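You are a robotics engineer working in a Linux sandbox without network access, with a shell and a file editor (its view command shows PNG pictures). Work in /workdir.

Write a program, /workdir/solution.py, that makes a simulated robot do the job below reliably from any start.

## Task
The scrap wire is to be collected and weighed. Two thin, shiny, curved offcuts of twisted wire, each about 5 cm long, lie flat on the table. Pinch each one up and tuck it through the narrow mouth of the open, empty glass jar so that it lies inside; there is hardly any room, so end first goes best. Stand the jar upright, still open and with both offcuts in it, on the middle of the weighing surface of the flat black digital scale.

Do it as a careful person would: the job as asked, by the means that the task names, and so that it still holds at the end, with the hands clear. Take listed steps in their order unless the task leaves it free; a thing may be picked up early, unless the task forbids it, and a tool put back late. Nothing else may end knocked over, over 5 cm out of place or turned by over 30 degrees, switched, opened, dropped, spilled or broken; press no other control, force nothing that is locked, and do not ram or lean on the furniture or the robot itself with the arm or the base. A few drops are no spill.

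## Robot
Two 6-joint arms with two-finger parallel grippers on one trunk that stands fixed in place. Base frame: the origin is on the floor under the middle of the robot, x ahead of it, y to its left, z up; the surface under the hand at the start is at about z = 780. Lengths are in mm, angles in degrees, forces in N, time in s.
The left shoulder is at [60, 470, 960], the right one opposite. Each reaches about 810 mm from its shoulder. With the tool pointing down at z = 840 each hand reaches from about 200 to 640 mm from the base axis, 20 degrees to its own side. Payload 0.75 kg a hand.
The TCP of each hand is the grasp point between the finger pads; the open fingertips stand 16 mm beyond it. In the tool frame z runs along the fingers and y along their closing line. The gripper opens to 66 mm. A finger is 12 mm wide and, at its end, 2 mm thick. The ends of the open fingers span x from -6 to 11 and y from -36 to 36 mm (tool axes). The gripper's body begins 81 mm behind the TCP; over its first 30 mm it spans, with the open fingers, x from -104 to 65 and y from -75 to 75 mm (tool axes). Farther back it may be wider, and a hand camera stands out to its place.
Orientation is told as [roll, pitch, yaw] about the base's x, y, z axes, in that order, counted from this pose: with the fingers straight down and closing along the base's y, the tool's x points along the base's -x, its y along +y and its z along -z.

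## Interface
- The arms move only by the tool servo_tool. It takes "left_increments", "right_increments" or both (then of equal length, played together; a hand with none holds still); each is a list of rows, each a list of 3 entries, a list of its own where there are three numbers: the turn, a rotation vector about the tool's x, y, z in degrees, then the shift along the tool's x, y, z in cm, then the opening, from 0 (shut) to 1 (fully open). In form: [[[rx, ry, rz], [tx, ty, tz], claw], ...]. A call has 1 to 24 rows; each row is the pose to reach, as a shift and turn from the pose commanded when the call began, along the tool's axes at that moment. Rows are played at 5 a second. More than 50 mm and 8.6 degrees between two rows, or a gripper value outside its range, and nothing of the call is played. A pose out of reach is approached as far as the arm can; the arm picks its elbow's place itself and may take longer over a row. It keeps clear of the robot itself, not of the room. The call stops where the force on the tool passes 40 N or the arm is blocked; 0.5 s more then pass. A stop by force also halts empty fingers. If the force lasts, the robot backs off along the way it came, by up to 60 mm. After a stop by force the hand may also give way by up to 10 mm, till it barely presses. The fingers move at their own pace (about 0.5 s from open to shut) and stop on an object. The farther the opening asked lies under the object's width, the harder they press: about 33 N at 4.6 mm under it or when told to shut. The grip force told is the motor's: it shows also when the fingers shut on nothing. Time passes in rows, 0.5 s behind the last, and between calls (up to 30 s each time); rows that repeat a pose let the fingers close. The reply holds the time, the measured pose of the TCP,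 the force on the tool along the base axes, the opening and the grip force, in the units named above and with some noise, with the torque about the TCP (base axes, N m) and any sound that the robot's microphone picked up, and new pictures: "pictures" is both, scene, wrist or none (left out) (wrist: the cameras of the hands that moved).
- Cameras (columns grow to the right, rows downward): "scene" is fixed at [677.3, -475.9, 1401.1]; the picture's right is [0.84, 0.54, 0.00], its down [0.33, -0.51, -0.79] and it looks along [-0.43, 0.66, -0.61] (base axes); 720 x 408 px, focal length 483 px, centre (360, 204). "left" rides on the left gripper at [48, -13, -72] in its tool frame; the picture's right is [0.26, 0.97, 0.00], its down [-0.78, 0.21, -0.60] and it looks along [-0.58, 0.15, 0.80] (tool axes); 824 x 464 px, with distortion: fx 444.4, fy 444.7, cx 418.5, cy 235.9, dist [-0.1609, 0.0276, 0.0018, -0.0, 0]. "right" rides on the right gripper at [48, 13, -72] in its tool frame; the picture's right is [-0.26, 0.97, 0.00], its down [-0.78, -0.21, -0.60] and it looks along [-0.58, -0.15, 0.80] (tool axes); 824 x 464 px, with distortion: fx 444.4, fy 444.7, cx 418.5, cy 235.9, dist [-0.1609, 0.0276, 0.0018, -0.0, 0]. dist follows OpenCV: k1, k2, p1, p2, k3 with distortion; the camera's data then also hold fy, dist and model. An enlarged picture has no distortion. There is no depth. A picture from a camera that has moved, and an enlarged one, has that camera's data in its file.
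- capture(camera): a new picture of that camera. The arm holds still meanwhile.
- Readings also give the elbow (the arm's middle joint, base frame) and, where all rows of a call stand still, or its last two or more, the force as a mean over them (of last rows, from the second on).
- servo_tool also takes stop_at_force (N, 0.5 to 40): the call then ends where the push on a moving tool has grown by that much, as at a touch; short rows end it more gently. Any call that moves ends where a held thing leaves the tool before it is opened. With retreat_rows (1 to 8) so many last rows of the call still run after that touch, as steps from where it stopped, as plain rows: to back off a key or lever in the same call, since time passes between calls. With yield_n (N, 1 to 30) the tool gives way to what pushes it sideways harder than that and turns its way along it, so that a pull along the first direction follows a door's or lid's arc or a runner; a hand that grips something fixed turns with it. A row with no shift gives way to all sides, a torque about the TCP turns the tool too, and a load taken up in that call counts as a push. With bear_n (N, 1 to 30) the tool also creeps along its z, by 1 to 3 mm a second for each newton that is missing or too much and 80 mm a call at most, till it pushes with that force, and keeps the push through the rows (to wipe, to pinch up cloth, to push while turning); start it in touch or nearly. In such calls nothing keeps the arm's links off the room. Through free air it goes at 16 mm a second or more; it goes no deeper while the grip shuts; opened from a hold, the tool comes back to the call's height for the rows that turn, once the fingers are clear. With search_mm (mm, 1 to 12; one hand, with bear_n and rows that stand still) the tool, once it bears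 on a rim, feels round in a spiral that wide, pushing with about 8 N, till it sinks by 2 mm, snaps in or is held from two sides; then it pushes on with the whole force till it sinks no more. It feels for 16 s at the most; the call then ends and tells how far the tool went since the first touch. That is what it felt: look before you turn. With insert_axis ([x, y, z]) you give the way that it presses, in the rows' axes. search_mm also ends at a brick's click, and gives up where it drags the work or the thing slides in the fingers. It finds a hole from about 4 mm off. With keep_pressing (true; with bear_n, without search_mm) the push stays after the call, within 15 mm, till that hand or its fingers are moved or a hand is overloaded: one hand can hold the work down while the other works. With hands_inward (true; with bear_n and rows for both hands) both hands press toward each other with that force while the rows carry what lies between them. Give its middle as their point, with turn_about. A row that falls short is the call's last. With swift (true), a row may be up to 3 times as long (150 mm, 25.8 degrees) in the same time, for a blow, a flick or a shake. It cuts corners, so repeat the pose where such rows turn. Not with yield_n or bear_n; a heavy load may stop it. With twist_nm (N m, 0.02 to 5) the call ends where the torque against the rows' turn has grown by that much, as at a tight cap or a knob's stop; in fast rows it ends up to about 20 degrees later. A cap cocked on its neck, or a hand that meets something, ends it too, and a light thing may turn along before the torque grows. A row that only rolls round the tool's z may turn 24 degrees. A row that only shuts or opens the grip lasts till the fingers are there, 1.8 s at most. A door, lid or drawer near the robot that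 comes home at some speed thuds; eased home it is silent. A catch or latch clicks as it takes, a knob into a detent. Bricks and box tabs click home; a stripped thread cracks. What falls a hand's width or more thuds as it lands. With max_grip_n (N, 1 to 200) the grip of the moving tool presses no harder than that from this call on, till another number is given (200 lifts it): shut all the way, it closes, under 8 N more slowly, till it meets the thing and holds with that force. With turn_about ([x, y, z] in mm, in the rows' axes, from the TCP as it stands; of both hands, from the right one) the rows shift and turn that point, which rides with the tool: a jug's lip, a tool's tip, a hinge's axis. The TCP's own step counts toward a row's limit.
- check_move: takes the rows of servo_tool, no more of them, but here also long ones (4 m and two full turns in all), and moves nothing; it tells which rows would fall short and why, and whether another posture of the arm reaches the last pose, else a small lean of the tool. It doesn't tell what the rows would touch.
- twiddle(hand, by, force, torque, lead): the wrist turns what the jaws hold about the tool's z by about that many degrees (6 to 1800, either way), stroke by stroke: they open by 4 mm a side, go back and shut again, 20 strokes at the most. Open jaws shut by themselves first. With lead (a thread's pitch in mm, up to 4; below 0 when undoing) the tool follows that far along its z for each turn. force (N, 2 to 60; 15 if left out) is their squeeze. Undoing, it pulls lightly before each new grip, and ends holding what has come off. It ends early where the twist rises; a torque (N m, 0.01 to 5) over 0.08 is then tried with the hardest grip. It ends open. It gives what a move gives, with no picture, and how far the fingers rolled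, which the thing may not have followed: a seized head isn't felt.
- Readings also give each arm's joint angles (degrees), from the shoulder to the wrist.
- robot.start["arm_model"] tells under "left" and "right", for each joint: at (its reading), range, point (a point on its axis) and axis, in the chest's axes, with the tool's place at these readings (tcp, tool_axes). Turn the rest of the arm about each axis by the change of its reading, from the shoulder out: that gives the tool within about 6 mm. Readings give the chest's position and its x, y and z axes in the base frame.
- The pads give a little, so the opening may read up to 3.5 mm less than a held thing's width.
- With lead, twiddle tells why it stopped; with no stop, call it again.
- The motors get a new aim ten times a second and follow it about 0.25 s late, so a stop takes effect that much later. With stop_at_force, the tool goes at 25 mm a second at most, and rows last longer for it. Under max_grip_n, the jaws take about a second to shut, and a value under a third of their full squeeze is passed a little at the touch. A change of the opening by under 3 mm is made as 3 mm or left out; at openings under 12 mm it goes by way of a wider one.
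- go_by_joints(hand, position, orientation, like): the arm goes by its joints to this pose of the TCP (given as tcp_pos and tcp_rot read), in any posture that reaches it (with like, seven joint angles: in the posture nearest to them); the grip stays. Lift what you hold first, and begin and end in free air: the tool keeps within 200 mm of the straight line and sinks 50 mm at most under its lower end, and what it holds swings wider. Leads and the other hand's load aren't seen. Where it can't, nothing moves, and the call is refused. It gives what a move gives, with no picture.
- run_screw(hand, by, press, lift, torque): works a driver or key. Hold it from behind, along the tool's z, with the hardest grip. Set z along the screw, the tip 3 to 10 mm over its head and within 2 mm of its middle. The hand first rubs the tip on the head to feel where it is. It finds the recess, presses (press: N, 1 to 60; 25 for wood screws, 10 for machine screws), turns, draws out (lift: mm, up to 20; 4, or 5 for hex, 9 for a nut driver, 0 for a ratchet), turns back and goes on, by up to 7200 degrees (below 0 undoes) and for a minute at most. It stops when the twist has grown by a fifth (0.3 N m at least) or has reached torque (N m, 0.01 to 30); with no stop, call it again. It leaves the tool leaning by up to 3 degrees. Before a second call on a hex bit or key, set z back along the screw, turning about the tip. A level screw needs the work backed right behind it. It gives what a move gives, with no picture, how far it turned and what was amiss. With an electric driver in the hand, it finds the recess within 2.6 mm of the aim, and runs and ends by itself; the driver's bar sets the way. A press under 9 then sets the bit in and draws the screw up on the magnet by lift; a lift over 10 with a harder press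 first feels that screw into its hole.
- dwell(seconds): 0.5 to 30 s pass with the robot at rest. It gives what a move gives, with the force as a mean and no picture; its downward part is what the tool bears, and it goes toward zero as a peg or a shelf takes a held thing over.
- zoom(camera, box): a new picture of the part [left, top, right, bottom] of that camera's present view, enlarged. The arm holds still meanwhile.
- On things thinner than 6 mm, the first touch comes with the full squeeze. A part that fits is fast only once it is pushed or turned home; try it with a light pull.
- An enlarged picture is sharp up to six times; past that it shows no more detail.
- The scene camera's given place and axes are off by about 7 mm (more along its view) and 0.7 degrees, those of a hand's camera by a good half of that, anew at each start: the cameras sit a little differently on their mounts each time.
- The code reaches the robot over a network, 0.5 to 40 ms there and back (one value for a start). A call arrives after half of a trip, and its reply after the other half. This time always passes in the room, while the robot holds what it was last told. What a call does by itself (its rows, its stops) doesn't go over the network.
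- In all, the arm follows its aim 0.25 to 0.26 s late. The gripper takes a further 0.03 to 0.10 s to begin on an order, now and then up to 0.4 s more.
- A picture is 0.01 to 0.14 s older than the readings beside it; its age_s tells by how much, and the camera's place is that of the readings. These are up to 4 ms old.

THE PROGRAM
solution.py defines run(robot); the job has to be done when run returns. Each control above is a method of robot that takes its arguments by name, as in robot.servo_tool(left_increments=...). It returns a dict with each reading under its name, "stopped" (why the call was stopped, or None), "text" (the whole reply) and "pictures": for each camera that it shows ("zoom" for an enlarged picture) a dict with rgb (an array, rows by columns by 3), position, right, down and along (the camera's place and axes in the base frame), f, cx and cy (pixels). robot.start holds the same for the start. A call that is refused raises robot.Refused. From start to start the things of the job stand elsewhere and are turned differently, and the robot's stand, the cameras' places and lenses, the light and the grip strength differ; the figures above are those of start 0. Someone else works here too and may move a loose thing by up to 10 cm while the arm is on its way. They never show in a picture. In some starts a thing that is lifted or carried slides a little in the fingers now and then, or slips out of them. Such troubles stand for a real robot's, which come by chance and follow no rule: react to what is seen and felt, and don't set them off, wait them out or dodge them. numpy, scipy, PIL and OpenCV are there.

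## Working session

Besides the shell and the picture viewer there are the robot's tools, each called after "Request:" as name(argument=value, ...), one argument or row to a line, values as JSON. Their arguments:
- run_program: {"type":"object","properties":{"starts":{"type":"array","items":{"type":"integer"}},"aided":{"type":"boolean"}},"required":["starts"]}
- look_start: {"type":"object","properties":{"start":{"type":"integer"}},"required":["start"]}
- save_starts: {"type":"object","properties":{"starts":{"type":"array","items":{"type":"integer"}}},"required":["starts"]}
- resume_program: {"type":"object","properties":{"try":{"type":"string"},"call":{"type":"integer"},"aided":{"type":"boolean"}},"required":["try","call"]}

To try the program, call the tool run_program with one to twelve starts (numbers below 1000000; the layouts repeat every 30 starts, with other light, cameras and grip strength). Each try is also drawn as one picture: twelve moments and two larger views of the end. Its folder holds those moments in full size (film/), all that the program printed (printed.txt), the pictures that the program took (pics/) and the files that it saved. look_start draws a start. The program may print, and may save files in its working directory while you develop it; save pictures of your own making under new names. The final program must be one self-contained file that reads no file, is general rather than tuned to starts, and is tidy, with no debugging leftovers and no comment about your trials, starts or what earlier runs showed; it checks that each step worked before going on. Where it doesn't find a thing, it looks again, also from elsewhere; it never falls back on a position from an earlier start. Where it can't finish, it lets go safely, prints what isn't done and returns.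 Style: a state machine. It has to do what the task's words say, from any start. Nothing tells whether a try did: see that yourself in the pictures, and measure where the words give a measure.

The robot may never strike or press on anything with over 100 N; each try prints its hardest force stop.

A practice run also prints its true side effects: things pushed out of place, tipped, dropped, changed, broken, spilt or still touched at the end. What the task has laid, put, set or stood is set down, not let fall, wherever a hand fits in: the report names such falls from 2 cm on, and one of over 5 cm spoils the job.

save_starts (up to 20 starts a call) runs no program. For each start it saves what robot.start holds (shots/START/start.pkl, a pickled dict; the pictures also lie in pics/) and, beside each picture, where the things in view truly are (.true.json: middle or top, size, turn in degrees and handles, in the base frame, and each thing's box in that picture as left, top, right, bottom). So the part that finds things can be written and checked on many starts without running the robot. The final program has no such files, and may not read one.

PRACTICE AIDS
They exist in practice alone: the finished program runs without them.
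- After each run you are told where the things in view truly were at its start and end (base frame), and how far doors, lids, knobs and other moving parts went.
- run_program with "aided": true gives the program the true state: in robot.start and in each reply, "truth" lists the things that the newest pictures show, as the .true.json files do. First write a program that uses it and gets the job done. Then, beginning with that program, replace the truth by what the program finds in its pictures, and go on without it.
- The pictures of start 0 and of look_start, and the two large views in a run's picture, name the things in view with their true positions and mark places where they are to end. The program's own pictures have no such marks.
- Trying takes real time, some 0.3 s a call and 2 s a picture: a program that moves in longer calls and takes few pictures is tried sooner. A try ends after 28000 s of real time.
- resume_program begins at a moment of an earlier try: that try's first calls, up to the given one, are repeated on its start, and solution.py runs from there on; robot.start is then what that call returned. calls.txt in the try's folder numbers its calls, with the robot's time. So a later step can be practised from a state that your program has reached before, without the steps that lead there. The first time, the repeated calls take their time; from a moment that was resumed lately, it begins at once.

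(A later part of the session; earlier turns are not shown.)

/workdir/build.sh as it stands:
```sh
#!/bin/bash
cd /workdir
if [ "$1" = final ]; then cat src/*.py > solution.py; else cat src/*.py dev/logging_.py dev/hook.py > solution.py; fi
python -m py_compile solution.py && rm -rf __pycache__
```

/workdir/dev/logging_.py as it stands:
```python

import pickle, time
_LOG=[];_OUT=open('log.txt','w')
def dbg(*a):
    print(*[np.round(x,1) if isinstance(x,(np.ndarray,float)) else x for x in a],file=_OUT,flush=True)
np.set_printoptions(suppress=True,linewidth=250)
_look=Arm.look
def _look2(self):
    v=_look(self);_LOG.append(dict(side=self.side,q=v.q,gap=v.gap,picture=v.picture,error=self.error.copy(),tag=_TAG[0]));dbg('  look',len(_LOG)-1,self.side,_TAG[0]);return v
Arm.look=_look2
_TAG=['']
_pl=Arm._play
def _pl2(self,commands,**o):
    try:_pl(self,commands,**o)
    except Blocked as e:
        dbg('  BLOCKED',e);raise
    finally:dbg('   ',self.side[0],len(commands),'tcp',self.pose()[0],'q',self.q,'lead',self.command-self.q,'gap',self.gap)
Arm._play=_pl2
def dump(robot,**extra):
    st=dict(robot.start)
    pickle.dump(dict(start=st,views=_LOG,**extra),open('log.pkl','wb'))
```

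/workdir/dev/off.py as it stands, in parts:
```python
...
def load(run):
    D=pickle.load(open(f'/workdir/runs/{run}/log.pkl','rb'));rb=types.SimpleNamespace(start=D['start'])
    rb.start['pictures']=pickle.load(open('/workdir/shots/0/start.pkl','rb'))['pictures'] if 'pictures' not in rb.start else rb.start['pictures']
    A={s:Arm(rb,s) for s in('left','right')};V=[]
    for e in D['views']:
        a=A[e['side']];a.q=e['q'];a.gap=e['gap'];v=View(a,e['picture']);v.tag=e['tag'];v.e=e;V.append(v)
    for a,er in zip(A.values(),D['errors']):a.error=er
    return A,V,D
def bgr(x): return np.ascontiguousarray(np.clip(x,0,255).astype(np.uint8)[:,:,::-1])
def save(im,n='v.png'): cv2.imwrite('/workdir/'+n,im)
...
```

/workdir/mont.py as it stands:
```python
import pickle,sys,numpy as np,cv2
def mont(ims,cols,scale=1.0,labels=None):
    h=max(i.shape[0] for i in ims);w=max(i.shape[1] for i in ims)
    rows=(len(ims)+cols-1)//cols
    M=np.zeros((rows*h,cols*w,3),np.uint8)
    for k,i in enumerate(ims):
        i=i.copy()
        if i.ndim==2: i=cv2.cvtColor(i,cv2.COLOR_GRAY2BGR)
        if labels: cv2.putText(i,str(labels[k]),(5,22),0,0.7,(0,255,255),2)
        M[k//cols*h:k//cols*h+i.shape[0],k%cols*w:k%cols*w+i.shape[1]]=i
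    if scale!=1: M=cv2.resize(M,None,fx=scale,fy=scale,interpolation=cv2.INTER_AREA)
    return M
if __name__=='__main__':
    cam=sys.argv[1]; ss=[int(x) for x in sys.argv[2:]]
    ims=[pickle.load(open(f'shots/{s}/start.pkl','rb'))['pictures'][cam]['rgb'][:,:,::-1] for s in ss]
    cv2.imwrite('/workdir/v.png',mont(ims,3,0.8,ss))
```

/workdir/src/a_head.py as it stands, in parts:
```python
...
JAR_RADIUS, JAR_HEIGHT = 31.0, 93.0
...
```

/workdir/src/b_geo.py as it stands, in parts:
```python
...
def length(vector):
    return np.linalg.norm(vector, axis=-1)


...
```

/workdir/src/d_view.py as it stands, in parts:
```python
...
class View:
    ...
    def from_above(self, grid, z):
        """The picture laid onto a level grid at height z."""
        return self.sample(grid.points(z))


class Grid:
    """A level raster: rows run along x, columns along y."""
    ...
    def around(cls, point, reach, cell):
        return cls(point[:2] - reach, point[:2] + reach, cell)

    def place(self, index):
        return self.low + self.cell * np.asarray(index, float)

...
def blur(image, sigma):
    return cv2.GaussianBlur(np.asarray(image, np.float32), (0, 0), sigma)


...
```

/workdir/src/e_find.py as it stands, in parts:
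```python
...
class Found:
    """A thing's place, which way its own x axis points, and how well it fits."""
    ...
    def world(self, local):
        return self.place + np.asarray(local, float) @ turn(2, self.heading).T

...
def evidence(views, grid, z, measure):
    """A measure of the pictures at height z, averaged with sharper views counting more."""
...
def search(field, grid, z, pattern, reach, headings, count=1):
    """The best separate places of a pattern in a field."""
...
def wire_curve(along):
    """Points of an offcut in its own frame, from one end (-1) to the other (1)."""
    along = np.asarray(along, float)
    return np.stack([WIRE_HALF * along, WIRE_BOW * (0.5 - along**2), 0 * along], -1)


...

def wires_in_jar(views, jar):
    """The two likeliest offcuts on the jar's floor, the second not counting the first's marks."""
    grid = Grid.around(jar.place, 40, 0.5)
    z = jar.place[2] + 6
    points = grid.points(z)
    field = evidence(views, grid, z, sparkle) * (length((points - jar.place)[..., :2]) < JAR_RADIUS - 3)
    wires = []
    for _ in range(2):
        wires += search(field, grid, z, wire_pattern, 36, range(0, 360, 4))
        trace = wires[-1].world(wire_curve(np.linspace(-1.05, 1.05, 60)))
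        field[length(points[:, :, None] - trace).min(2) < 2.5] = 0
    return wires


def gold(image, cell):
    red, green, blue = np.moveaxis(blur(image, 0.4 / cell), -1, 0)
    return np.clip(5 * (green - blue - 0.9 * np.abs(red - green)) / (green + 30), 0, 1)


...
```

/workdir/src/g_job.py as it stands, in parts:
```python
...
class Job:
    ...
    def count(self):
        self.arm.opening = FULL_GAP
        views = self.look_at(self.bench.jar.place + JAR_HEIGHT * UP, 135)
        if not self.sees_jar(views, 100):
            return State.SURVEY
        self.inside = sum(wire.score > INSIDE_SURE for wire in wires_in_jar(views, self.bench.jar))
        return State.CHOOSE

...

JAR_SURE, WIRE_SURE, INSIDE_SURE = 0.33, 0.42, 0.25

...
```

Request:
run_program(
  starts=[0,1],
)

```text
start 0: the program ran to its end; ended at 168 s after 90 calls; force stops 0; side effects: none; picture: runs/009_start0/film.png
truly, at the start (base frame, mm): twisted copper offcut middle [507.0, -66.0, 781.0], turned -25.0 degrees; empty bead jar middle [509.0, 105.0, 826.0], turned 4.0 degrees; twisted brass offcut middle [340.0, 38.0, 781.0], turned 6.0 degrees; bead scale pan top [438.0, 250.0, 798.0], turned -90.0 degrees; lid of the empty bead jar middle [320.0, -100.0, 787.0], turned -90.0 degrees; bead scale tare button middle [334.0, 195.0, 799.0], slid to -0.0 (shut 0.0, open 2.0); bead scale middle [420.0, 250.0, 789.0], turned -90.0 degrees; coiler crank middle [605.0, 312.0, 899.0], turned to 0.0 degrees (shut 0.0, open 360.0); tree pendant in its resin mould middle [605.0, -45.0, 786.0], turned -90.0 degrees
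truly, at the end (base frame, mm): twisted copper offcut middle [438.0, 252.0, 803.0], turned 169.0 degrees; empty bead jar middle [439.0, 254.0, 844.0], turned 13.0 degrees; twisted brass offcut middle [436.0, 252.0, 805.0], turned 107.0 degrees; bead scale pan top [438.0, 250.0, 798.0], turned -90.0 degrees; coiler crank middle [605.0, 312.0, 899.0], turned to 0.0 degrees (shut 0.0, open 360.0); trailing bead plant middle [603.0, -397.0, 837.0], turned -90.0 degrees; flat copper tree middle [608.0, -511.0, 821.0], turned -90.0 degrees; bead scale middle [420.0, 250.0, 789.0], turned -90.0 degrees; little copper tree middle [611.0, -604.0, 820.0], turned -90.0 degrees; bead scale tare button middle [334.0, 195.0, 799.0], slid to -0.0 (shut 0.0, open 2.0); coiler reel middle [678.0, 400.0, 820.0], turned to 0.0 degrees (shut 0.0, open 360.0); mixed chip tree middle [710.0, -417.0, 843.0], turned -90.0 degrees; small bead plant middle [592.0, -686.0, 815.0], turned -90.0 degrees; lime bead wisteria middle [712.0, -544.0, 850.0], turned -90.0 degrees; dusting brush middle [605.0, 680.0, 788.0], turned -90.0 degrees; lacy copper tree middle [651.0, -289.0, 846.0], turned -90.0 degrees
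truly, parts that move: bead scale tare button slides from 0 (shut) to 2 (open) mm: -0 at the start, -0 to -0 on the way, -0 at the end; coiler crank turns from 0 (shut) to 360 (open) degrees: 0 at the start, 0 to 0 on the way, 0 at the end; coiler reel turns from 0 (shut) to 360 (open) degrees: 0 at the start, 0 to 0 on the way, 0 at the end; turntable switch slides from 0 (shut) to 16 (open) mm: 0 at the start, 0 to 0 on the way, 0 at the end
Done.
cali surv choo appr pinc aim tuck coun choo appr pinc aim tuck coun choo gras carr insp coun

start 1: the program ran to its end; ended at 134 s after 72 calls; force stops 0; side effects: none; picture: runs/009_start1/film.png
truly, at the start (base frame, mm): twisted copper offcut middle [477.0, -96.0, 781.0], turned -119.0 degrees; empty bead jar middle [473.0, 56.0, 826.0], turned 168.0 degrees; twisted brass offcut middle [274.0, -29.0, 781.0], turned -130.0 degrees; bead scale pan top [438.0, 250.0, 798.0], turned -90.0 degrees; bead scale tare button middle [334.0, 195.0, 799.0], slid to -0.0 (shut 0.0, open 2.0); lid of the empty bead jar middle [320.0, -100.0, 787.0], turned -90.0 degrees; bead scale middle [420.0, 250.0, 789.0], turned -90.0 degrees; coiler crank middle [605.0, 312.0, 899.0], turned to 0.0 degrees (shut 0.0, open 360.0); tree pendant in its resin mould middle [605.0, -45.0, 786.0], turned -90.0 degrees; bead dish middle [700.0, 200.0, 806.0], turned -90.0 degrees; coiler reel middle [678.0, 400.0, 820.0], turned to 0.0 degrees (shut 0.0, open 360.0); pliers middle [671.0, 32.0, 788.0], turned 0.0 degrees
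truly, at the end (base frame, mm): twisted copper offcut middle [432.0, 247.0, 803.0], turned 130.0 degrees; empty bead jar middle [439.0, 249.0, 844.0], turned -177.0 degrees; twisted brass offcut middle [274.0, -29.0, 781.0], turned -130.0 degrees; bead scale pan top [438.0, 250.0, 798.0], turned -90.0 degrees; trailing bead plant middle [603.0, -397.0, 837.0], turned -90.0 degrees; flat copper tree middle [608.0, -511.0, 821.0], turned -90.0 degrees; bead scale middle [420.0, 250.0, 789.0], turned -90.0 degrees; little copper tree middle [611.0, -604.0, 820.0], turned -90.0 degrees; bead scale tare button middle [334.0, 195.0, 799.0], slid to -0.0 (shut 0.0, open 2.0); small bead plant middle [592.0, -686.0, 815.0], turned -90.0 degrees; mixed chip tree middle [710.0, -417.0, 843.0], turned -90.0 degrees; lime bead wisteria middle [712.0, -544.0, 850.0], turned -90.0 degrees; lacy copper tree middle [651.0, -289.0, 846.0], turned -90.0 degrees
truly, parts that move: bead scale tare button slides from 0 (shut) to 2 (open) mm: -0 at the start, -0 to -0 on the way, -0 at the end; coiler crank turns from 0 (shut) to 360 (open) degrees: 0 at the start, 0 to 0 on the way, 0 at the end; coiler reel turns from 0 (shut) to 360 (open) degrees: 0 at the start, 0 to 0 on the way, 0 at the end; turntable switch slides from 0 (shut) to 16 (open) mm: 0 at the start, 0 to 0 on the way, 0 at the end
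Done.
cali surv choo appr pinc aim tuck coun choo gras carr insp coun
```

```bash
cd /workdir && grep -v '^    [lr] ' runs/009_start1/log.txt | cut -c1-250 | grep -v 'look.*calibrate'; grep 'wires_in' runs/009_start0/log.txt; cat > dev/t3.py <<'EOF'
exec(open('/workdir/dev/off.py').read())
ims=[];L=[]
for r in sys.argv[1:]:
    A,V,D=load(r)
    for i,v in enumerate(V):
        if v.tag=='count':
            jar=Found(**v.e['B']['jar']);g=Grid.around(jar.place,40,0.25);im,seen=v.from_above(g,jar.place[2]+6)
            g2=Grid.around(jar.place,40,0.5);f=evidence([v],g2,jar.place[2]+6,sparkle)
            ims+=[bgr(im),cv2.resize(bgr(np.dstack([f*255]*3)),(320,320))];L+=[f'{r} {i}',' '.join(f'{w.score:.2f}' for w in wires_in_jar([v],jar))]
save(mont(ims,6,1,L))
EOF
python dev/t3.py 009_start0 009_start1
```

```text
== calibrate inside 0
   calibrate (np.float64(0.19), 14)
== survey inside 0
   find_scale [([424.0, 252.0, 798.0], 0, 0.73)]
   find_jar [([477.6, 58.8, 780.0], 0, 0.64)]
   find_jar [([647.5, 465.7, 798.0], 0, 0.09)]
   find_wires [([277.9, -27.7, 781.5], 52, 0.67), ([483.2, -94.4, 781.5], 242, 0.58), ([563.2, -152.2, 781.5], 290, 0.41), ([563.2, -138.0, 781.5], 288, 0.41), ([564.0, -344.5, 781.5], 254, 0.37)]
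  bench [(array([477.6,  58.8, 780. ]), 0.64), (array([325., -98., 780.]), 0.88), (array([424., 252., 798.]), 0.73), (array([277.9, -27.7, 781.5]), 0.67), (array([483.2, -94.4, 781.5]), 0.58)]
== choose inside 0
  pinch right 0.6 0.8
== approach_wire inside 0
  look 14 right approach_wire
   find_wires [([481.7, -95.4, 781.5], 240, 0.66)]
== pinch inside 0
  look 15 right pinch
== aim inside 0
  look 16 right aim
   find_jar [([477.6, 57.8, 780.0], 0, 0.55)]
== tuck inside 0
  look 17 right tuck
   find_jar [([479.0, 58.8, 780.0], 0, 0.35)]
  look 18 right tuck
== count inside 0
  look 19 left count
   find_jar [([477.6, 58.8, 780.0], 0, 0.67)]
   wires_in_jar [([469.1, 58.3, 786.0], 116, 0.62), ([466.6, 50.8, 786.0], 128, 0.31)]
== choose inside 2
== grasp_jar inside 2
  look 20 left grasp_jar
   find_jar [([478.0, 58.4, 780.0], 0, 0.66)]
  look 21 left grasp_jar
== carry inside 2
  look 22 left carry
  look 23 left carry
  look 24 left carry
== inspect inside 2
== count inside 2
  look 25 left count
   find_jar [([442.6, 251.0, 798.0], 0, 0.78)]
   wires_in_jar [([435.6, 248.0, 804.0], 132, 0.66), ([433.6, 240.5, 804.0], 140, 0.44)]
   wires_in_jar [([510.0, 104.4, 786.0], 340, 0.68), ([522.5, 113.9, 786.0], 308, 0.24)]
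   wires_in_jar [([507.3, 105.9, 786.0], 96, 0.69), ([508.8, 104.9, 786.0], 344, 0.57)]
   wires_in_jar [([437.0, 253.9, 804.0], 100, 0.72), ([440.5, 251.9, 804.0], 348, 0.61)]
```

View /workdir/v.png

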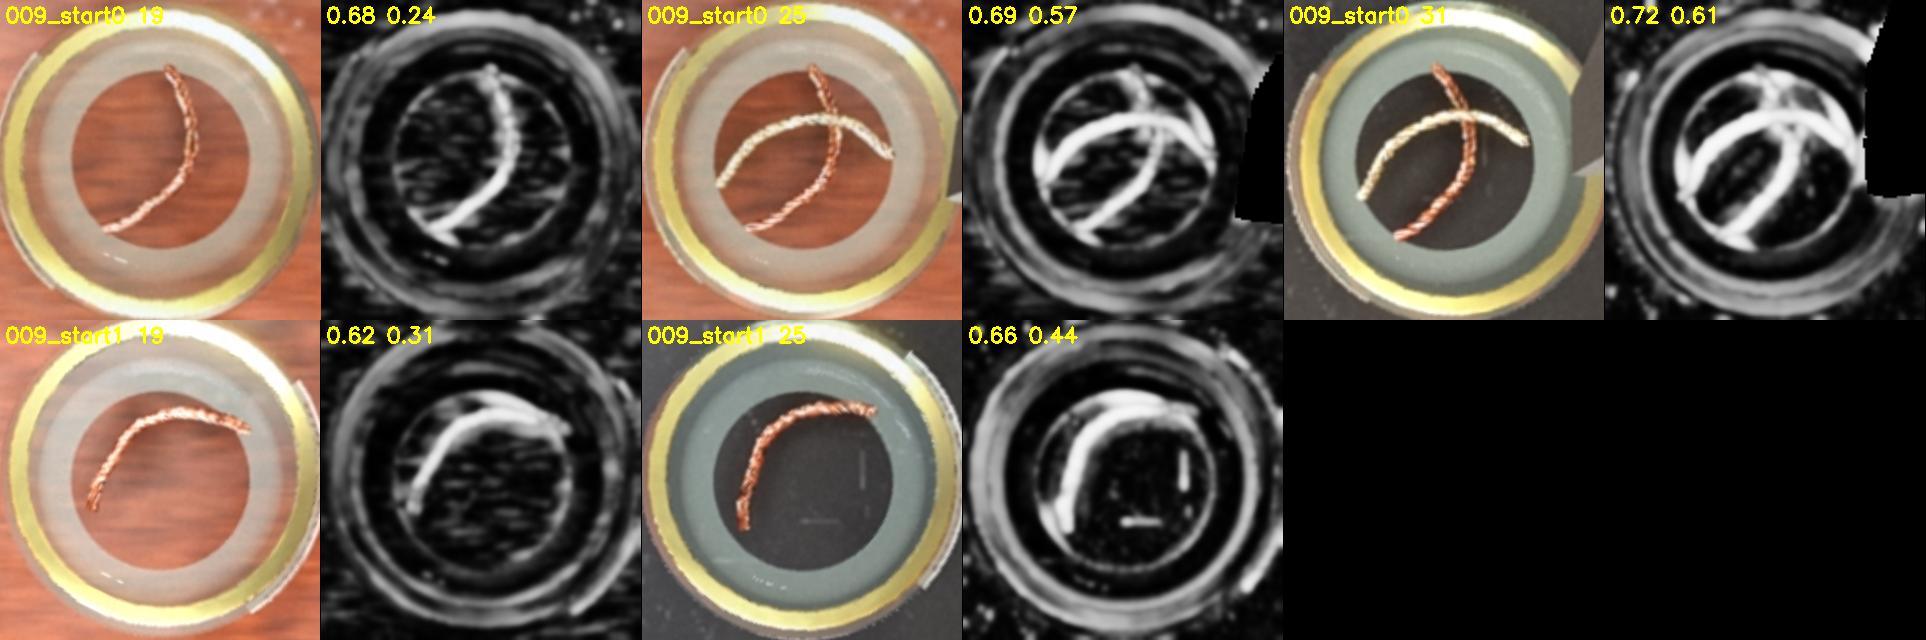

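```bash
cd /workdir && python - <<'EOF'
s=open('src/e_find.py').read()
a=s.index('def wires_in_jar');b=s.index('def gold(')
s=s[:a]+'''def glitter(image, cell):
    """How strongly each spot's brightness ripples in every direction, from 0 to 1."""
    shade = blur(np.log(image.mean(2) + 25), 0.25 / cell)
    along_x, along_y = np.gradient(shade, cell)
    xx, yy, xy = (blur(part, 0.9 / cell) for part in (along_x**2, along_y**2, along_x * along_y))
    ripple = (xx + yy) / 2 - np.hypot((xx - yy) / 2, xy)
    return ripple / (ripple + 0.03**2)


def wires_in_jar(views, jar):
    """The two likeliest offcuts on the jar's floor, the second not counting the first's marks."""
    grid = Grid.around(jar.place, 36, 0.4)
    z = jar.place[2] + 6
    points = grid.points(z)
    field = evidence(views, grid, z, glitter) * (length((points - jar.place)[..., :2]) < JAR_RADIUS - 2)
    wires = []
    for _ in range(2):
        wires += search(field, grid, z, wire_pattern, 36, range(0, 360, 4))
        trace = wires[-1].world(wire_curve(np.linspace(-1.05, 1.05, 60)))
        field[length(points[:, :, None] - trace).min(2) < 3] = 0
    return wires


'''+s[b:]
open('src/e_find.py','w').write(s)
s=open('dev/t3.py').read()
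s=s.replace("g2=Grid.around(jar.place,40,0.5);f=evidence([v],g2,jar.place[2]+6,sparkle)","g2=Grid.around(jar.place,40,0.4);f=evidence([v],g2,jar.place[2]+6,glitter)")
open('dev/t3.py','w').write(s)
s=open('src/g_job.py').read()
s=s.replace("""        self.inside = sum(wire.score > INSIDE_SURE for wire in wires_in_jar(views, self.bench.jar))
""","""        seen = sum(wire.score > INSIDE_SURE for wire in wires_in_jar(views, self.bench.jar))
        self.inside = min(seen, 2 - len(self.bench.wires))
""")
open('src/g_job.py','w').write(s)
EOF
python dev/t3.py 009_start0 009_start1; ./build.sh
```

```text
(no output)
```

View /workdir/v.png

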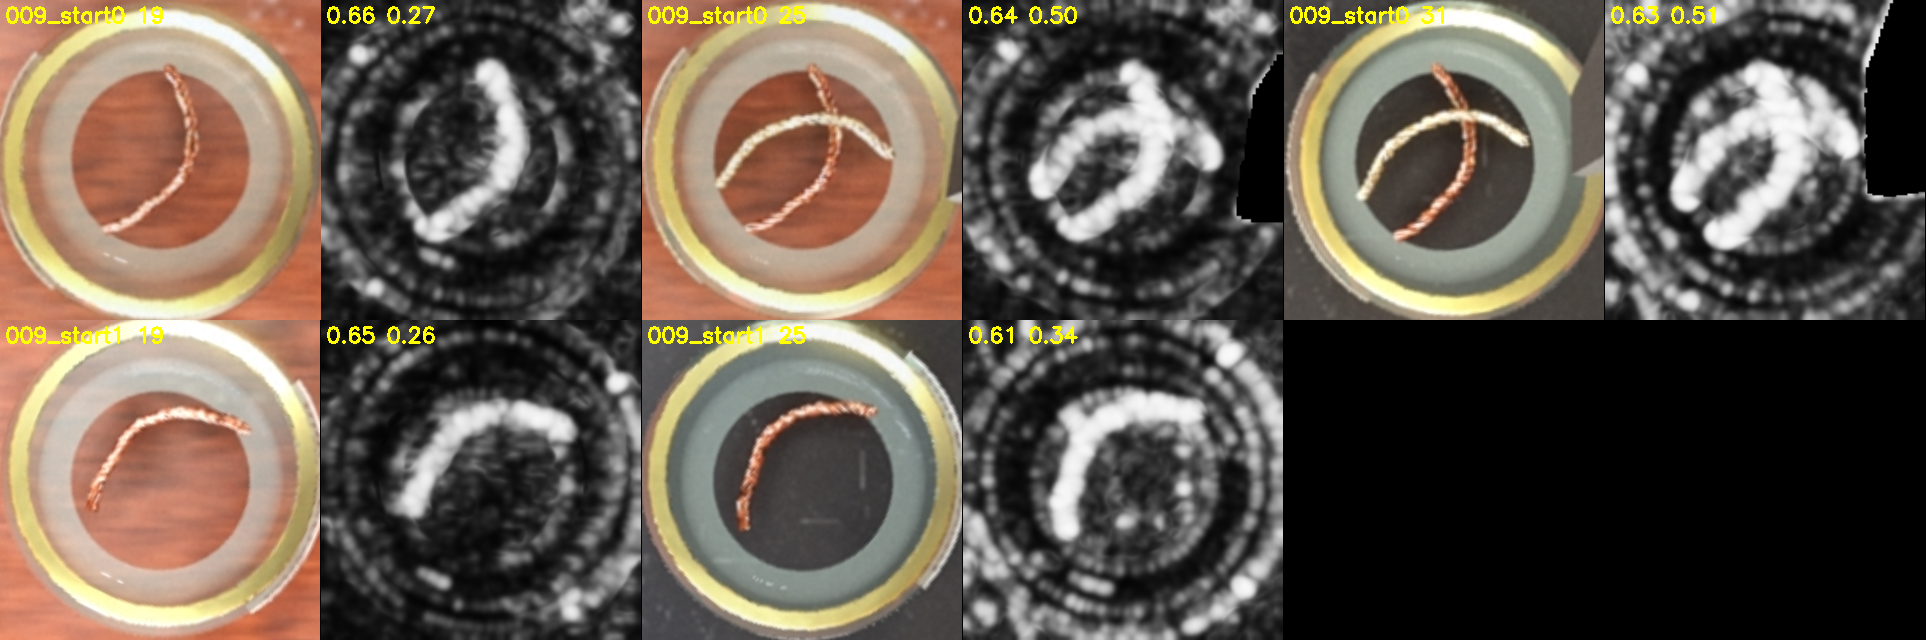

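```bash
cd /workdir && sed -i 's/return ripple \/ (ripple + 0.03\*\*2)/return ripple**2 \/ (ripple**2 + 0.04**4)/' src/e_find.py && sed -i 's/0.33, 0.42, 0.25/0.30, 0.44, 0.36/' src/g_job.py && python dev/t3.py 009_start0 009_start1 && python - <<'EOF'
exec(open('/workdir/dev/off.py').read())
for r in ('009_start0','009_start1'):
    A,V,D=load(r)
    for v in V:
        if v.tag=='count':print([round(w.score,2) for w in wires_in_jar([v],Found(**v.e['B']['jar']))])
EOF
./build.sh
```

```text
[0.82, 0.18]
[0.79, 0.65]
[0.75, 0.65]
[0.84, 0.13]
[0.8, 0.3]
```

Request:
run_program(
  starts=[2,3,5,6,8,9],
)

```text
start 2: the program ran to its end; ended at 187 s after 105 calls; force stops 0; side effects: none; picture: runs/010_start2/film.png
truly, at the start (base frame, mm): twisted copper offcut middle [509.0, -239.0, 781.0], turned -136.0 degrees; empty bead jar middle [520.0, 28.0, 826.0], turned -151.0 degrees; twisted brass offcut middle [395.0, 5.0, 781.0], turned -70.0 degrees; bead scale pan top [438.0, 200.0, 798.0], turned -90.0 degrees; lid of the empty bead jar middle [320.0, -150.0, 787.0], turned -90.0 degrees; bead scale tare button middle [334.0, 145.0, 799.0], slid to -0.0 (shut 0.0, open 2.0); bead scale middle [420.0, 200.0, 789.0], turned -90.0 degrees; tree pendant in its resin mould middle [605.0, -95.0, 786.0], turned -90.0 degrees; coiler crank middle [605.0, 262.0, 899.0], turned to 0.0 degrees (shut 0.0, open 360.0); lacy copper tree middle [651.0, -339.0, 846.0], turned -90.0 degrees
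truly, at the end (base frame, mm): twisted copper offcut middle [431.0, 209.0, 803.0], turned -123.0 degrees; empty bead jar middle [441.0, 201.0, 844.0], turned -142.0 degrees; twisted brass offcut middle [437.0, 196.0, 805.0], turned 143.0 degrees; bead scale pan top [438.0, 200.0, 798.0], turned -90.0 degrees; trailing bead plant middle [603.0, -447.0, 837.0], turned -90.0 degrees; coiler crank middle [605.0, 262.0, 899.0], turned to 0.0 degrees (shut 0.0, open 360.0); flat copper tree middle [608.0, -561.0, 821.0], turned -90.0 degrees; dusting brush middle [605.0, 630.0, 788.0], turned -90.0 degrees; bead scale middle [420.0, 200.0, 789.0], turned -90.0 degrees; mixed chip tree middle [710.0, -467.0, 843.0], turned -90.0 degrees; lacy copper tree middle [651.0, -339.0, 846.0], turned -90.0 degrees; coiler reel middle [678.0, 350.0, 820.0], turned to 0.0 degrees (shut 0.0, open 360.0); little copper tree middle [611.0, -653.0, 820.0], turned -90.0 degrees; turquoise sapling set in fresh resin middle [688.0, 519.0, 830.0], turned -90.0 degrees; lime bead wisteria middle [712.0, -594.0, 850.0], turned -90.0 degrees; bead scale tare button middle [334.0, 145.0, 799.0], slid to -0.0 (shut 0.0, open 2.0)
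truly, parts that move: bead scale tare button slides from 0 (shut) to 2 (open) mm: -0 at the start, -0 to -0 on the way, -0 at the end; coiler crank turns from 0 (shut) to 360 (open) degrees: 0 at the start, 0 to 0 on the way, 0 at the end; coiler reel turns from 0 (shut) to 360 (open) degrees: 0 at the start, 0 to 0 on the way, 0 at the end; turntable switch slides from 0 (shut) to 16 (open) mm: 0 at the start, 0 to 0 on the way, 0 at the end
Done.
cali surv choo appr pinc aim tuck coun choo appr pinc aim tuck aim tuck aim tuck coun choo gras carr insp coun

start 3: the program ran to its end; ended at 216 s after 111 calls; force stops 0; side effects: none; picture: runs/010_start3/film.png
truly, at the start (base frame, mm): twisted copper offcut middle [545.0, 67.0, 781.0], turned -111.0 degrees; empty bead jar middle [399.0, 50.0, 826.0], turned -137.0 degrees; twisted brass offcut middle [483.0, 15.0, 781.0], turned -73.0 degrees; bead scale pan top [488.0, 250.0, 798.0], turned -90.0 degrees; bead scale tare button middle [384.0, 195.0, 799.0], slid to -0.0 (shut 0.0, open 2.0); lid of the empty bead jar middle [370.0, -100.0, 787.0], turned -90.0 degrees; bead scale middle [470.0, 250.0, 789.0], turned -90.0 degrees; coiler crank middle [655.0, 312.0, 899.0], turned to 0.0 degrees (shut 0.0, open 360.0)
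truly, at the end (base frame, mm): twisted copper offcut middle [490.0, 253.0, 803.0], turned 20.0 degrees; empty bead jar middle [489.0, 248.0, 844.0], turned -113.0 degrees; twisted brass offcut middle [487.0, 259.0, 803.0], turned -157.0 degrees; bead scale pan top [488.0, 250.0, 798.0], turned -90.0 degrees; coiler crank middle [655.0, 312.0, 899.0], turned to 0.0 degrees (shut 0.0, open 360.0); bead scale middle [470.0, 250.0, 789.0], turned -90.0 degrees; trailing bead plant middle [653.0, -397.0, 837.0], turned -90.0 degrees; bead scale tare button middle [384.0, 195.0, 799.0], slid to -0.0 (shut 0.0, open 2.0); flat copper tree middle [658.0, -511.0, 821.0], turned -90.0 degrees; little copper tree middle [661.0, -604.0, 820.0], turned -90.0 degrees
truly, parts that move: bead scale tare button slides from 0 (shut) to 2 (open) mm: -0 at the start, -0 to -0 on the way, -0 at the end; coiler crank turns from 0 (shut) to 360 (open) degrees: 0 at the start, 0 to 0 on the way, 0 at the end; coiler reel turns from 0 (shut) to 360 (open) degrees: 0 at the start, 0 to 0 on the way, 0 at the end; turntable switch slides from 0 (shut) to 16 (open) mm: 0 at the start, 0 to 0 on the way, 0 at the end
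Done.
cali surv choo appr pinc aim tuck coun choo appr pinc aim aim aim aim aim tuck coun choo gras carr insp coun

start 5: the program ran to its end; ended at 480 s after 244 calls; force stops 1, the hardest at 40 N; side effects: none; picture: runs/010_start5/film.png
truly, at the start (base frame, mm): twisted copper offcut middle [407.0, -79.0, 781.0], turned 18.0 degrees; empty bead jar middle [452.0, 58.0, 826.0], turned 99.0 degrees; twisted brass offcut middle [364.0, -1.0, 781.0], turned 97.0 degrees; bead scale pan top [438.0, 250.0, 798.0], turned -90.0 degrees; bead scale tare button middle [334.0, 195.0, 799.0], slid to -0.0 (shut 0.0, open 2.0); lid of the empty bead jar middle [320.0, -100.0, 787.0], turned -90.0 degrees; bead scale middle [420.0, 250.0, 789.0], turned -90.0 degrees; coiler crank middle [605.0, 312.0, 899.0], turned to 0.0 degrees (shut 0.0, open 360.0); tree pendant in its resin mould middle [605.0, -45.0, 786.0], turned -90.0 degrees
truly, at the end (base frame, mm): twisted copper offcut middle [435.0, 247.0, 805.0], turned -102.0 degrees; empty bead jar middle [442.0, 249.0, 844.0], turned 114.0 degrees; twisted brass offcut middle [446.0, 248.0, 803.0], turned -80.0 degrees; bead scale pan top [438.0, 250.0, 798.0], turned -90.0 degrees; coiler crank middle [605.0, 312.0, 899.0], turned to 0.0 degrees (shut 0.0, open 360.0); trailing bead plant middle [603.0, -397.0, 837.0], turned -90.0 degrees; bead scale middle [420.0, 250.0, 789.0], turned -90.0 degrees; flat copper tree middle [608.0, -511.0, 821.0], turned -90.0 degrees; little copper tree middle [611.0, -603.0, 820.0], turned -90.0 degrees; bead scale tare button middle [334.0, 195.0, 799.0], slid to -0.0 (shut 0.0, open 2.0); mixed chip tree middle [710.0, -417.0, 843.0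], turned -90.0 degrees; small bead plant middle [592.0, -685.0, 815.0], turned -90.0 degrees; lime bead wisteria middle [712.0, -544.0, 850.0], turned -90.0 degrees; lacy copper tree middle [651.0, -289.0, 846.0], turned -90.0 degrees
truly, parts that move: bead scale tare button slides from 0 (shut) to 2 (open) mm: -0 at the start, -0 to -0 on the way, -0 at the end; coiler crank turns from 0 (shut) to 360 (open) degrees: 0 at the start, 0 to 0 on the way, 0 at the end; coiler reel turns from 0 (shut) to 360 (open) degrees: 0 at the start, 0 to 0 on the way, 0 at the end; turntable switch slides from 0 (shut) to 16 (open) mm: 0 at the start, 0 to 0 on the way, 0 at the end
PINCH: stopped in row 1 (right hand): the force on the tool passed its limit at 40 N (the readings are from after the stop); the commanded pose is now the measured one
Done.
cali surv choo appr choo appr pinc aim tuck coun choo appr pinc aim put_ surv choo appr pinc reco surv choo appr pinc aim put_ surv choo appr pinc aim tuck coun choo gras carr insp coun

start 6: the program ran to its end; ended at 131 s after 142 calls; force stops 0; side effects: none; picture: runs/010_start6/film.png
truly, at the start (base frame, mm): twisted copper offcut middle [435.0, -139.0, 781.0], turned 169.0 degrees; empty bead jar middle [371.0, 101.0, 826.0], turned 100.0 degrees; twisted brass offcut middle [290.0, 57.0, 781.0], turned -1.0 degrees; bead scale pan top [438.0, 300.0, 798.0], turned -90.0 degrees; lid of the empty bead jar middle [320.0, -50.0, 787.0], turned -90.0 degrees; coiler crank middle [605.0, 362.0, 899.0], turned to 0.0 degrees (shut 0.0, open 360.0); bead scale tare button middle [334.0, 245.0, 799.0], slid to -0.0 (shut 0.0, open 2.0); bead scale middle [420.0, 300.0, 789.0], turned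 -90.0 degrees; tree pendant in its resin mould middle [605.0, 5.0, 786.0], turned -90.0 degrees; coiler reel middle [678.0, 450.0, 820.0], turned to 0.0 degrees (shut 0.0, open 360.0); bead dish middle [700.0, 250.0, 806.0], turned -90.0 degrees
truly, at the end (base frame, mm): empty bead jar middle [371.0, 101.0, 826.0], turned 100.0 degrees; twisted brass offcut middle [290.0, 57.0, 781.0], turned -1.0 degrees; bead scale pan top [438.0, 300.0, 798.0], turned -90.0 degrees; coiler crank middle [605.0, 362.0, 899.0], turned to 0.0 degrees (shut 0.0, open 360.0); bead scale middle [420.0, 300.0, 789.0], turned -90.0 degrees; flat copper tree middle [608.0, -461.0, 821.0], turned -90.0 degrees; bead scale tare button middle [334.0, 245.0, 799.0], slid to -0.0 (shut 0.0, open 2.0); trailing bead plant middle [603.0, -347.0, 837.0], turned -90.0 degrees; little copper tree middle [611.0, -554.0, 820.0], turned -90.0 degrees; small bead plant middle [592.0, -636.0, 815.0], turned -90.0 degrees; coiler reel middle [678.0, 450.0, 820.0], turned to 0.0 degrees (shut 0.0, open 360.0); lime bead wisteria middle [712.0, -494.0, 850.0], turned -90.0 degrees; mixed chip tree middle [710.0, -367.0, 843.0], turned -90.0 degrees; bronze bead tree middle [698.0, -587.0, 820.0], turned -90.0 degrees; black chip tree middle [676.0, -687.0, 838.0], turned -90.0 degrees
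truly, parts that move: coiler crank turns from 0 (shut) to 360 (open) degrees: 0 at the start, 0 to 0 on the way, 0 at the end; bead scale tare button slides from 0 (shut) to 2 (open) mm: -0 at the start, -0 to -0 on the way, -0 at the end; coiler reel turns from 0 (shut) to 360 (open) degrees: 0 at the start, 0 to 0 on the way, 0 at the end; turntable switch slides from 0 (shut) to 16 (open) mm: 0 at the start, 0 to 0 on the way, 0 at the end
e; nothing moved
RECOVER: it found no way there; nothing moved
RECOVER: it found no way there; nothing moved
RECOVER: it found no way there; nothing moved
RECOVER: it found no way there; nothing moved
RECOVER: it found no way there; nothing moved
RECOVER: it found no way there; nothing moved
RECOVER: it found no way there; nothing moved
RECOVER: it found no way there; nothing moved
RECOVER: it found no way there; nothing moved
RECOVER: it found no way there; nothing moved
RECOVER: it found no way there; nothing moved
RECOVER: it found no way there; nothing moved
RECOVER: it found no way there; nothing moved
RECOVER: it found no way there; nothing moved
RECOVER: it found no way there; nothing moved
RECOVER: it found no way there; nothing moved
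RECOVER: it found no way there; nothing moved
RECOVER: it found no way there; nothing moved
RECOVER: it found no way there; nothing moved
RECOVER: it found no way there; nothing moved
RECOVER: it found no way there; nothing moved
RECOVER: it found no way there; nothing moved
RECOVER: it found no way there; nothing moved
RECOVER: it found no way there; nothing moved
RECOVER: it found no way there; nothing moved
RECOVER: it found no way there; nothing moved
RECOVER: it found no way there; nothing moved
RECOVER: it found no way there; nothing moved
RECOVER: it found no way there; nothing moved
RECOVER: it found no way there; nothing moved
RECOVER: it found no way there; nothing moved
RECOVER: it found no way there; nothing moved
RECOVER: it found no way there; nothing moved
RECOVER: it found no way there; nothing moved
RECOVER: it found no way there; nothing moved
RECOVER: it found no way there; nothing moved
RECOVER: it found no way there; nothing moved
RECOVER: it found no way there; nothing moved
RECOVER: it found no way there; nothing moved
RECOVER: it found no way there; nothing moved
RECOVER: it found no way there; nothing moved
RECOVER: it found no way there; nothing moved
RECOVER: it found no way there; nothing moved
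RECOVER: it found no way there; nothing moved
Not done.
cali surv choo appr pinc aim tuck coun choo appr pinc reco reco reco reco reco reco reco reco reco reco reco reco reco reco reco reco reco reco reco reco reco reco reco reco reco reco reco reco reco reco reco reco reco reco reco reco reco reco reco reco reco reco reco reco reco reco reco reco reco reco reco reco reco reco reco reco reco reco reco reco reco reco reco reco reco reco reco reco reco reco reco reco reco reco reco reco reco reco reco

start 8: the program ran to its end; ended at 191 s after 97 calls; force stops 0; side effects: none; picture: runs/010_start8/film.png
truly, at the start (base frame, mm): twisted copper offcut middle [493.0, -30.0, 781.0], turned -109.0 degrees; empty bead jar middle [330.0, 68.0, 826.0], turned -66.0 degrees; twisted brass offcut middle [410.0, -64.0, 781.0], turned 45.0 degrees; bead scale pan top [438.0, 250.0, 798.0], turned -90.0 degrees; lid of the empty bead jar middle [320.0, -100.0, 787.0], turned -90.0 degrees; bead scale tare button middle [334.0, 195.0, 799.0], slid to -0.0 (shut 0.0, open 2.0); bead scale middle [420.0, 250.0, 789.0], turned -90.0 degrees; coiler crank middle [605.0, 312.0, 899.0], turned to 0.0 degrees (shut 0.0, open 360.0); tree pendant in its resin mould middle [605.0, -45.0, 786.0], turned -90.0 degrees
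truly, at the end (base frame, mm): twisted copper offcut middle [441.0, 249.0, 805.0], turned 118.0 degrees; empty bead jar middle [437.0, 250.0, 844.0], turned -37.0 degrees; twisted brass offcut middle [443.0, 247.0, 803.0], turned -105.0 degrees; bead scale pan top [438.0, 250.0, 798.0], turned -90.0 degrees; coiler crank middle [605.0, 312.0, 899.0], turned to 0.0 degrees (shut 0.0, open 360.0); trailing bead plant middle [603.0, -397.0, 837.0], turned -90.0 degrees; bead scale middle [420.0, 250.0, 789.0], turned -90.0 degrees; flat copper tree middle [608.0, -511.0, 821.0], turned -90.0 degrees; little copper tree middle [611.0, -604.0, 820.0], turned -90.0 degrees; bead scale tare button middle [334.0, 195.0, 799.0], slid to -0.0 (shut 0.0, open 2.0); coiler reel middle [678.0, 400.0, 820.0], turned to 0.0 degrees (shut 0.0, open 360.0); mixed chip tree middle [710.0, -417.0, 843.0], turned -90.0 degrees; small bead plant middle [592.0, -686.0, 815.0], turned -90.0 degrees; lime bead wisteria middle [712.0, -544.0, 850.0], turned -90.0 degrees; dusting brush middle [605.0, 680.0, 788.0], turned -90.0 degrees; turquoise sapling set in fresh resin middle [688.0, 568.0, 830.0], turned -90.0 degrees
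truly, parts that move: bead scale tare button slides from 0 (shut) to 2 (open) mm: -0 at the start, -0 to -0 on the way, -0 at the end; coiler crank turns from 0 (shut) to 360 (open) degrees: 0 at the start, 0 to 0 on the way, 0 at the end; coiler reel turns from 0 (shut) to 360 (open) degrees: 0 at the start, 0 to 0 on the way, 0 at the end; turntable switch slides from 0 (shut) to 16 (open) mm: 0 at the start, 0 to 0 on the way, 0 at the end
Done.
cali surv choo appr pinc aim tuck coun choo appr pinc aim tuck coun choo gras carr insp coun

start 9: the program crashed; ended at 99 s after 46 calls; force stops 1, the hardest at 40 N; side effects: none; picture: runs/010_start9/film.png
truly, at the start (base frame, mm): twisted copper offcut middle [539.0, 30.0, 781.0], turned 134.0 degrees; empty bead jar middle [457.0, 102.0, 826.0], turned 149.0 degrees; twisted brass offcut middle [578.0, -49.0, 781.0], turned -80.0 degrees; bead scale pan top [488.0, 250.0, 798.0], turned -90.0 degrees; bead scale tare button middle [384.0, 195.0, 799.0], slid to -0.0 (shut 0.0, open 2.0); lid of the empty bead jar middle [370.0, -100.0, 787.0], turned -90.0 degrees; bead scale middle [470.0, 250.0, 789.0], turned -90.0 degrees; coiler crank middle [655.0, 312.0, 899.0], turned to 0.0 degrees (shut 0.0, open 360.0)
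truly, at the end (base frame, mm): twisted copper offcut middle [540.0, 30.0, 781.0], turned 135.0 degrees; empty bead jar middle [390.0, 84.0, 826.0], turned 167.0 degrees; twisted brass offcut middle [578.0, -49.0, 781.0], turned -80.0 degrees; bead scale pan top [488.0, 250.0, 798.0], turned -90.0 degrees; tree pendant in its resin mould middle [655.0, -45.0, 786.0], turned -90.0 degrees; pliers middle [721.0, 32.0, 788.0], turned 0.0 degrees; bead scale tare button middle [384.0, 195.0, 799.0], slid to -0.0 (shut 0.0, open 2.0); bead scale middle [470.0, 250.0, 789.0], turned -90.0 degrees; lid of the empty bead jar middle [370.0, -100.0, 787.0], turned -90.0 degrees; half-twisted copper tree middle [760.0, -55.0, 845.0], turned -90.0 degrees; bead dish middle [750.0, 200.0, 806.0], turned -90.0 degrees; coiler crank middle [655.0, 312.0, 899.0], turned to 0.0 degrees (shut 0.0, open 360.0); amethyst chip middle [852.0, -41.0, 787.0], turned -90.0 degrees; carnelian chip middle [856.0, -62.0, 787.0], turned -90.0 degrees; aventurine chip middle [879.0, -41.0, 787.0], turned -90.0 degrees; lacy copper tree middle [701.0, -289.0, 846.0], turned -90.0 degrees
truly, parts that move: bead scale tare button slides from 0 (shut) to 2 (open) mm: -0 at the start, -0 to -0 on the way, -0 at the end; coiler crank turns from 0 (shut) to 360 (open) degrees: 0 at the start, 0 to 0 on the way, 0 at the end; coiler reel turns from 0 (shut) to 360 (open) degrees: 0 at the start, 0 to 0 on the way, 0 at the end; turntable switch slides from 0 (shut) to 16 (open) mm: 0 at the start, 0 to 0 on the way, 0 at the end
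PINCH: stopped in row 1 (left hand): the force on the tool passed its limit at 40 N (the readings are from after the stop); the commanded pose is now the measured one
cali surv choo gras choo appr pinc reco aim
Traceback (most recent call last):
  File "solution.py", line 1175, in run
    try:job.run()
        ~~~~~~~^^
  File "solution.py", line 870, in run
    state = getattr(self, state.name.lower())()
  File "solution.py", line 1158, in g
    r=f(self)
  File "solution.py", line 1014, in aim
    self.hang = plan_tuck(arm, self.held, bench)
                ~~~~~~~~~^^^^^^^^^^^^^^^^^^^^^^^
  File "solution.py", line 717, in plan_tuck
    wire = held @ inverse(axes)
           ~~~~~^~~~~~~~~~~~~~~
ValueError: matmul: Input operand 0 does not have enough dimensions (has 0, gufunc core with signature (n?,k),(k,m?)->(n?,m?) requires 1)
```

```bash
cd /workdir && cat > lg.sh <<'EOF'
#!/bin/bash
# lg.sh run [full]
f=/workdir/runs/$1/log.txt
if [ -n "$2" ]; then sed -n '/== survey/,$p' $f | cut -c1-200; else sed -n '/== survey/,$p' $f | grep -v '^    [lr] ' | grep -v '  bench' | cut -c1-200; fi
EOF
chmod +x lg.sh; head -3 runs/010_start6/printed.txt; ./lg.sh 010_start6 1| sed -n '/inside 1/,$p' | head -22; echo; ./lg.sh 010_start9 1 | sed -n '/== approach/,$p' | head -14; echo; ./lg.sh 010_start5 | head -90
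```

```text
PINCH: out of reach
RECOVER: it found no way there; nothing moved
RECOVER: it found no way there; nothing moved
== choose inside 1
  pinch left 0.4 0.9
== approach_wire inside 1
    r 31 tcp [ 387.2 -468.9 1095.8] q [  0.1 -10.6  94.9   0.2  90.4  -0.1] lead [-0.1 -1.5  0.1 -0.   0.1  0.1] gap 65.5
    l 37 tcp [275.9  57.1 817.3] q [ 72.4  23.9 114.7 -59.9  26.8 -89.2] lead [-0.2  0.1  0.1 -1.2 -0.8  0.8] gap 33.8
  look 20 left approach_wire
   find_wires [([295.1, 56.8, 781.5], 180, 0.83)]
== pinch inside 1
  BLOCKED out of reach
    l 2 tcp [275.6  56.6 814.8] q [ 72.4  24.2 115.  -61.6  26.1 -87.4] lead [ 0.  -1.  -0.4 -0.2 -0.1  0.2] gap 18.0
== recover inside 1
== recover inside 1
== recover inside 1
== recover inside 1
== recover inside 1
== recover inside 1
== recover inside 1
== recover inside 1
== recover inside 1
== recover inside 1
== recover inside 1
== recover inside 1

== approach_wire inside 0
    l 47 tcp [519.3  50.  812.4] q [ 35.7  52.1  59.5  28.6  48.9 117.4] lead [-0.1 -0.6 -0.1  0.   0.1 -0. ] gap 33.9
  look 15 left approach_wire
   find_wires [([531.3, 33.1, 781.5], 136, 0.75)]
== pinch inside 0
    l 2 tcp [519.3  50.9 801.7] q [ 35.7  53.1  59.7  28.5  48.1 116.9] lead [-0.2 -0.7 -0.2  0.4 -0.3 -0.4] gap 18.0
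    l 4 tcp [521.1  50.7 793.7] q [ 35.6  54.   59.6  29.3  47.  115.6] lead [-0.   0.2 -0.2  0.4 -0.9 -0.3] gap 18.6
  BLOCKED stopped in row 1 (left hand): the force on the tool passed its limit at 40 N (the readings are from after the stop); the commanded pose is now the measured one
    l 5 tcp [520.4  49.8 793.7] q [ 35.7  54.1  59.5  29.3  47.1 115.9] lead [-0.  -1.1 -0.4 -0.1 -0.1 -0.1] gap 4.5
== recover inside 0
== aim inside 0
Traceback (most recent call last):
  File "solution.py", line 1175, in run
    try:job.run()

== survey inside 0
   find_scale [([429.0, 254.0, 798.0], 0, 0.46)]
   find_jar [([460.4, 59.5, 780.0], 0, 0.6)]
   find_jar [([449.5, 47.9, 798.0], 0, 0.07)]
   find_wires [([374.1, 0.1, 781.5], 276, 0.64), ([416.2, -76.8, 781.5], 20, 0.59), ([568.3, -156.2, 781.5], 254, 0.41), ([568.5, -129.9, 781.5], 254, 0.4), ([570.1, -329.8, 781.5], 260, 0.38)]
== choose inside 0
  pinch right 0.4 0.8
== approach_wire inside 0
  look 14 right approach_wire
   find_wires [([373.6, -6.6, 781.5], 254, 0.59)]
== choose inside 0
  pinch right 0.4 0.8
== approach_wire inside 0
  look 15 right approach_wire
   find_wires [([374.2, -2.2, 781.5], 270, 0.66)]
== pinch inside 0
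  look 16 right pinch
== aim inside 0
  look 17 right aim
   find_jar [([461.0, 59.1, 780.0], 0, 0.46)]
== tuck inside 0
  look 18 right tuck
   find_jar [([460.6, 59.1, 780.0], 0, 0.47)]
  look 19 right tuck
== count inside 0
  look 20 left count
   find_jar [([460.6, 60.1, 780.0], 0, 0.6)]
   wires_in_jar [([463.4, 58.9, 786.0], 260, 0.81), ([468.6, 58.1, 786.0], 260, 0.21)]
== choose inside 1
  pinch right -0.4 1.0
== approach_wire inside 1
  look 21 right approach_wire
   find_wires [([412.8, -78.6, 781.5], 24, 0.7)]
== pinch inside 1
  look 22 right pinch
== aim inside 1
  look 23 right aim
   find_jar [([533.8, 111.1, 780.0], 0, 0.01)]
  look 24 right aim
   find_jar [([348.2, 211.5, 780.0], 0, 0.04)]
== put_back inside 1
== survey inside 1
  look 25 left survey
  look 26 left survey
  look 27 left survey
  look 28 left survey
  look 29 left survey
  look 30 left survey
  look 31 left survey
  look 32 right survey
  look 33 right survey
  look 34 right survey
  look 35 right survey
  look 36 right survey
  look 37 right survey
  look 38 right survey
   find_scale [([428.0, 255.0, 798.0], 0, 0.5)]
   find_jar [([460.4, 59.5, 780.0], 0, 0.56)]
   find_jar [([642.0, 460.5, 798.0], 0, 0.07)]
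   find_wires [([415.5, -77.3, 781.5], 16, 0.56), ([567.5, -101.7, 781.5], 252, 0.41), ([568.2, -115.8, 781.5], 288, 0.4), ([567.5, -135.6, 781.5], 248, 0.4), ([466.4, 58.7, 781.5], 262, 0.36)]
== choose inside 1
  pinch right -0.4 0.9
== approach_wire inside 1
  look 39 right approach_wire
   find_wires [([413.1, -79.1, 781.5], 20, 0.66)]
== pinch inside 1
  BLOCKED stopped in row 1 (right hand): the force on the tool passed its limit at 40 N (the readings are from after the stop); the commanded pose is now the measured one
== recover inside 1
== survey inside 1
  look 40 left survey
  look 41 left survey
  look 42 left survey
  look 43 left survey
  look 44 left survey
  look 45 left survey
  look 46 left survey
  look 47 right survey
  look 48 right survey
  look 49 right survey
  look 50 right survey
  look 51 right survey
  look 52 right survey
  look 53 right survey
   find_scale [([429.0, 255.0, 798.0], 0, 0.49)]
   find_jar [([460.4, 59.5, 780.0], 0, 0.56)]
   find_jar [([644.4, 464.7, 798.0], 0, 0.07)]
   find_wires [([417.8, -76.8, 781.5], 12, 0.55), ([568.5, -112.8, 781.5], 282, 0.4), ([568.0, -130.9, 781.5], 252, 0.39), ([567.5, -173.5, 781.5], 248, 0.37), ([579.2, 110.4, 781.5], 64, 0.37)]
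== choose inside 1
  pinch right -0.4 0.8
== approach_wire inside 1
```

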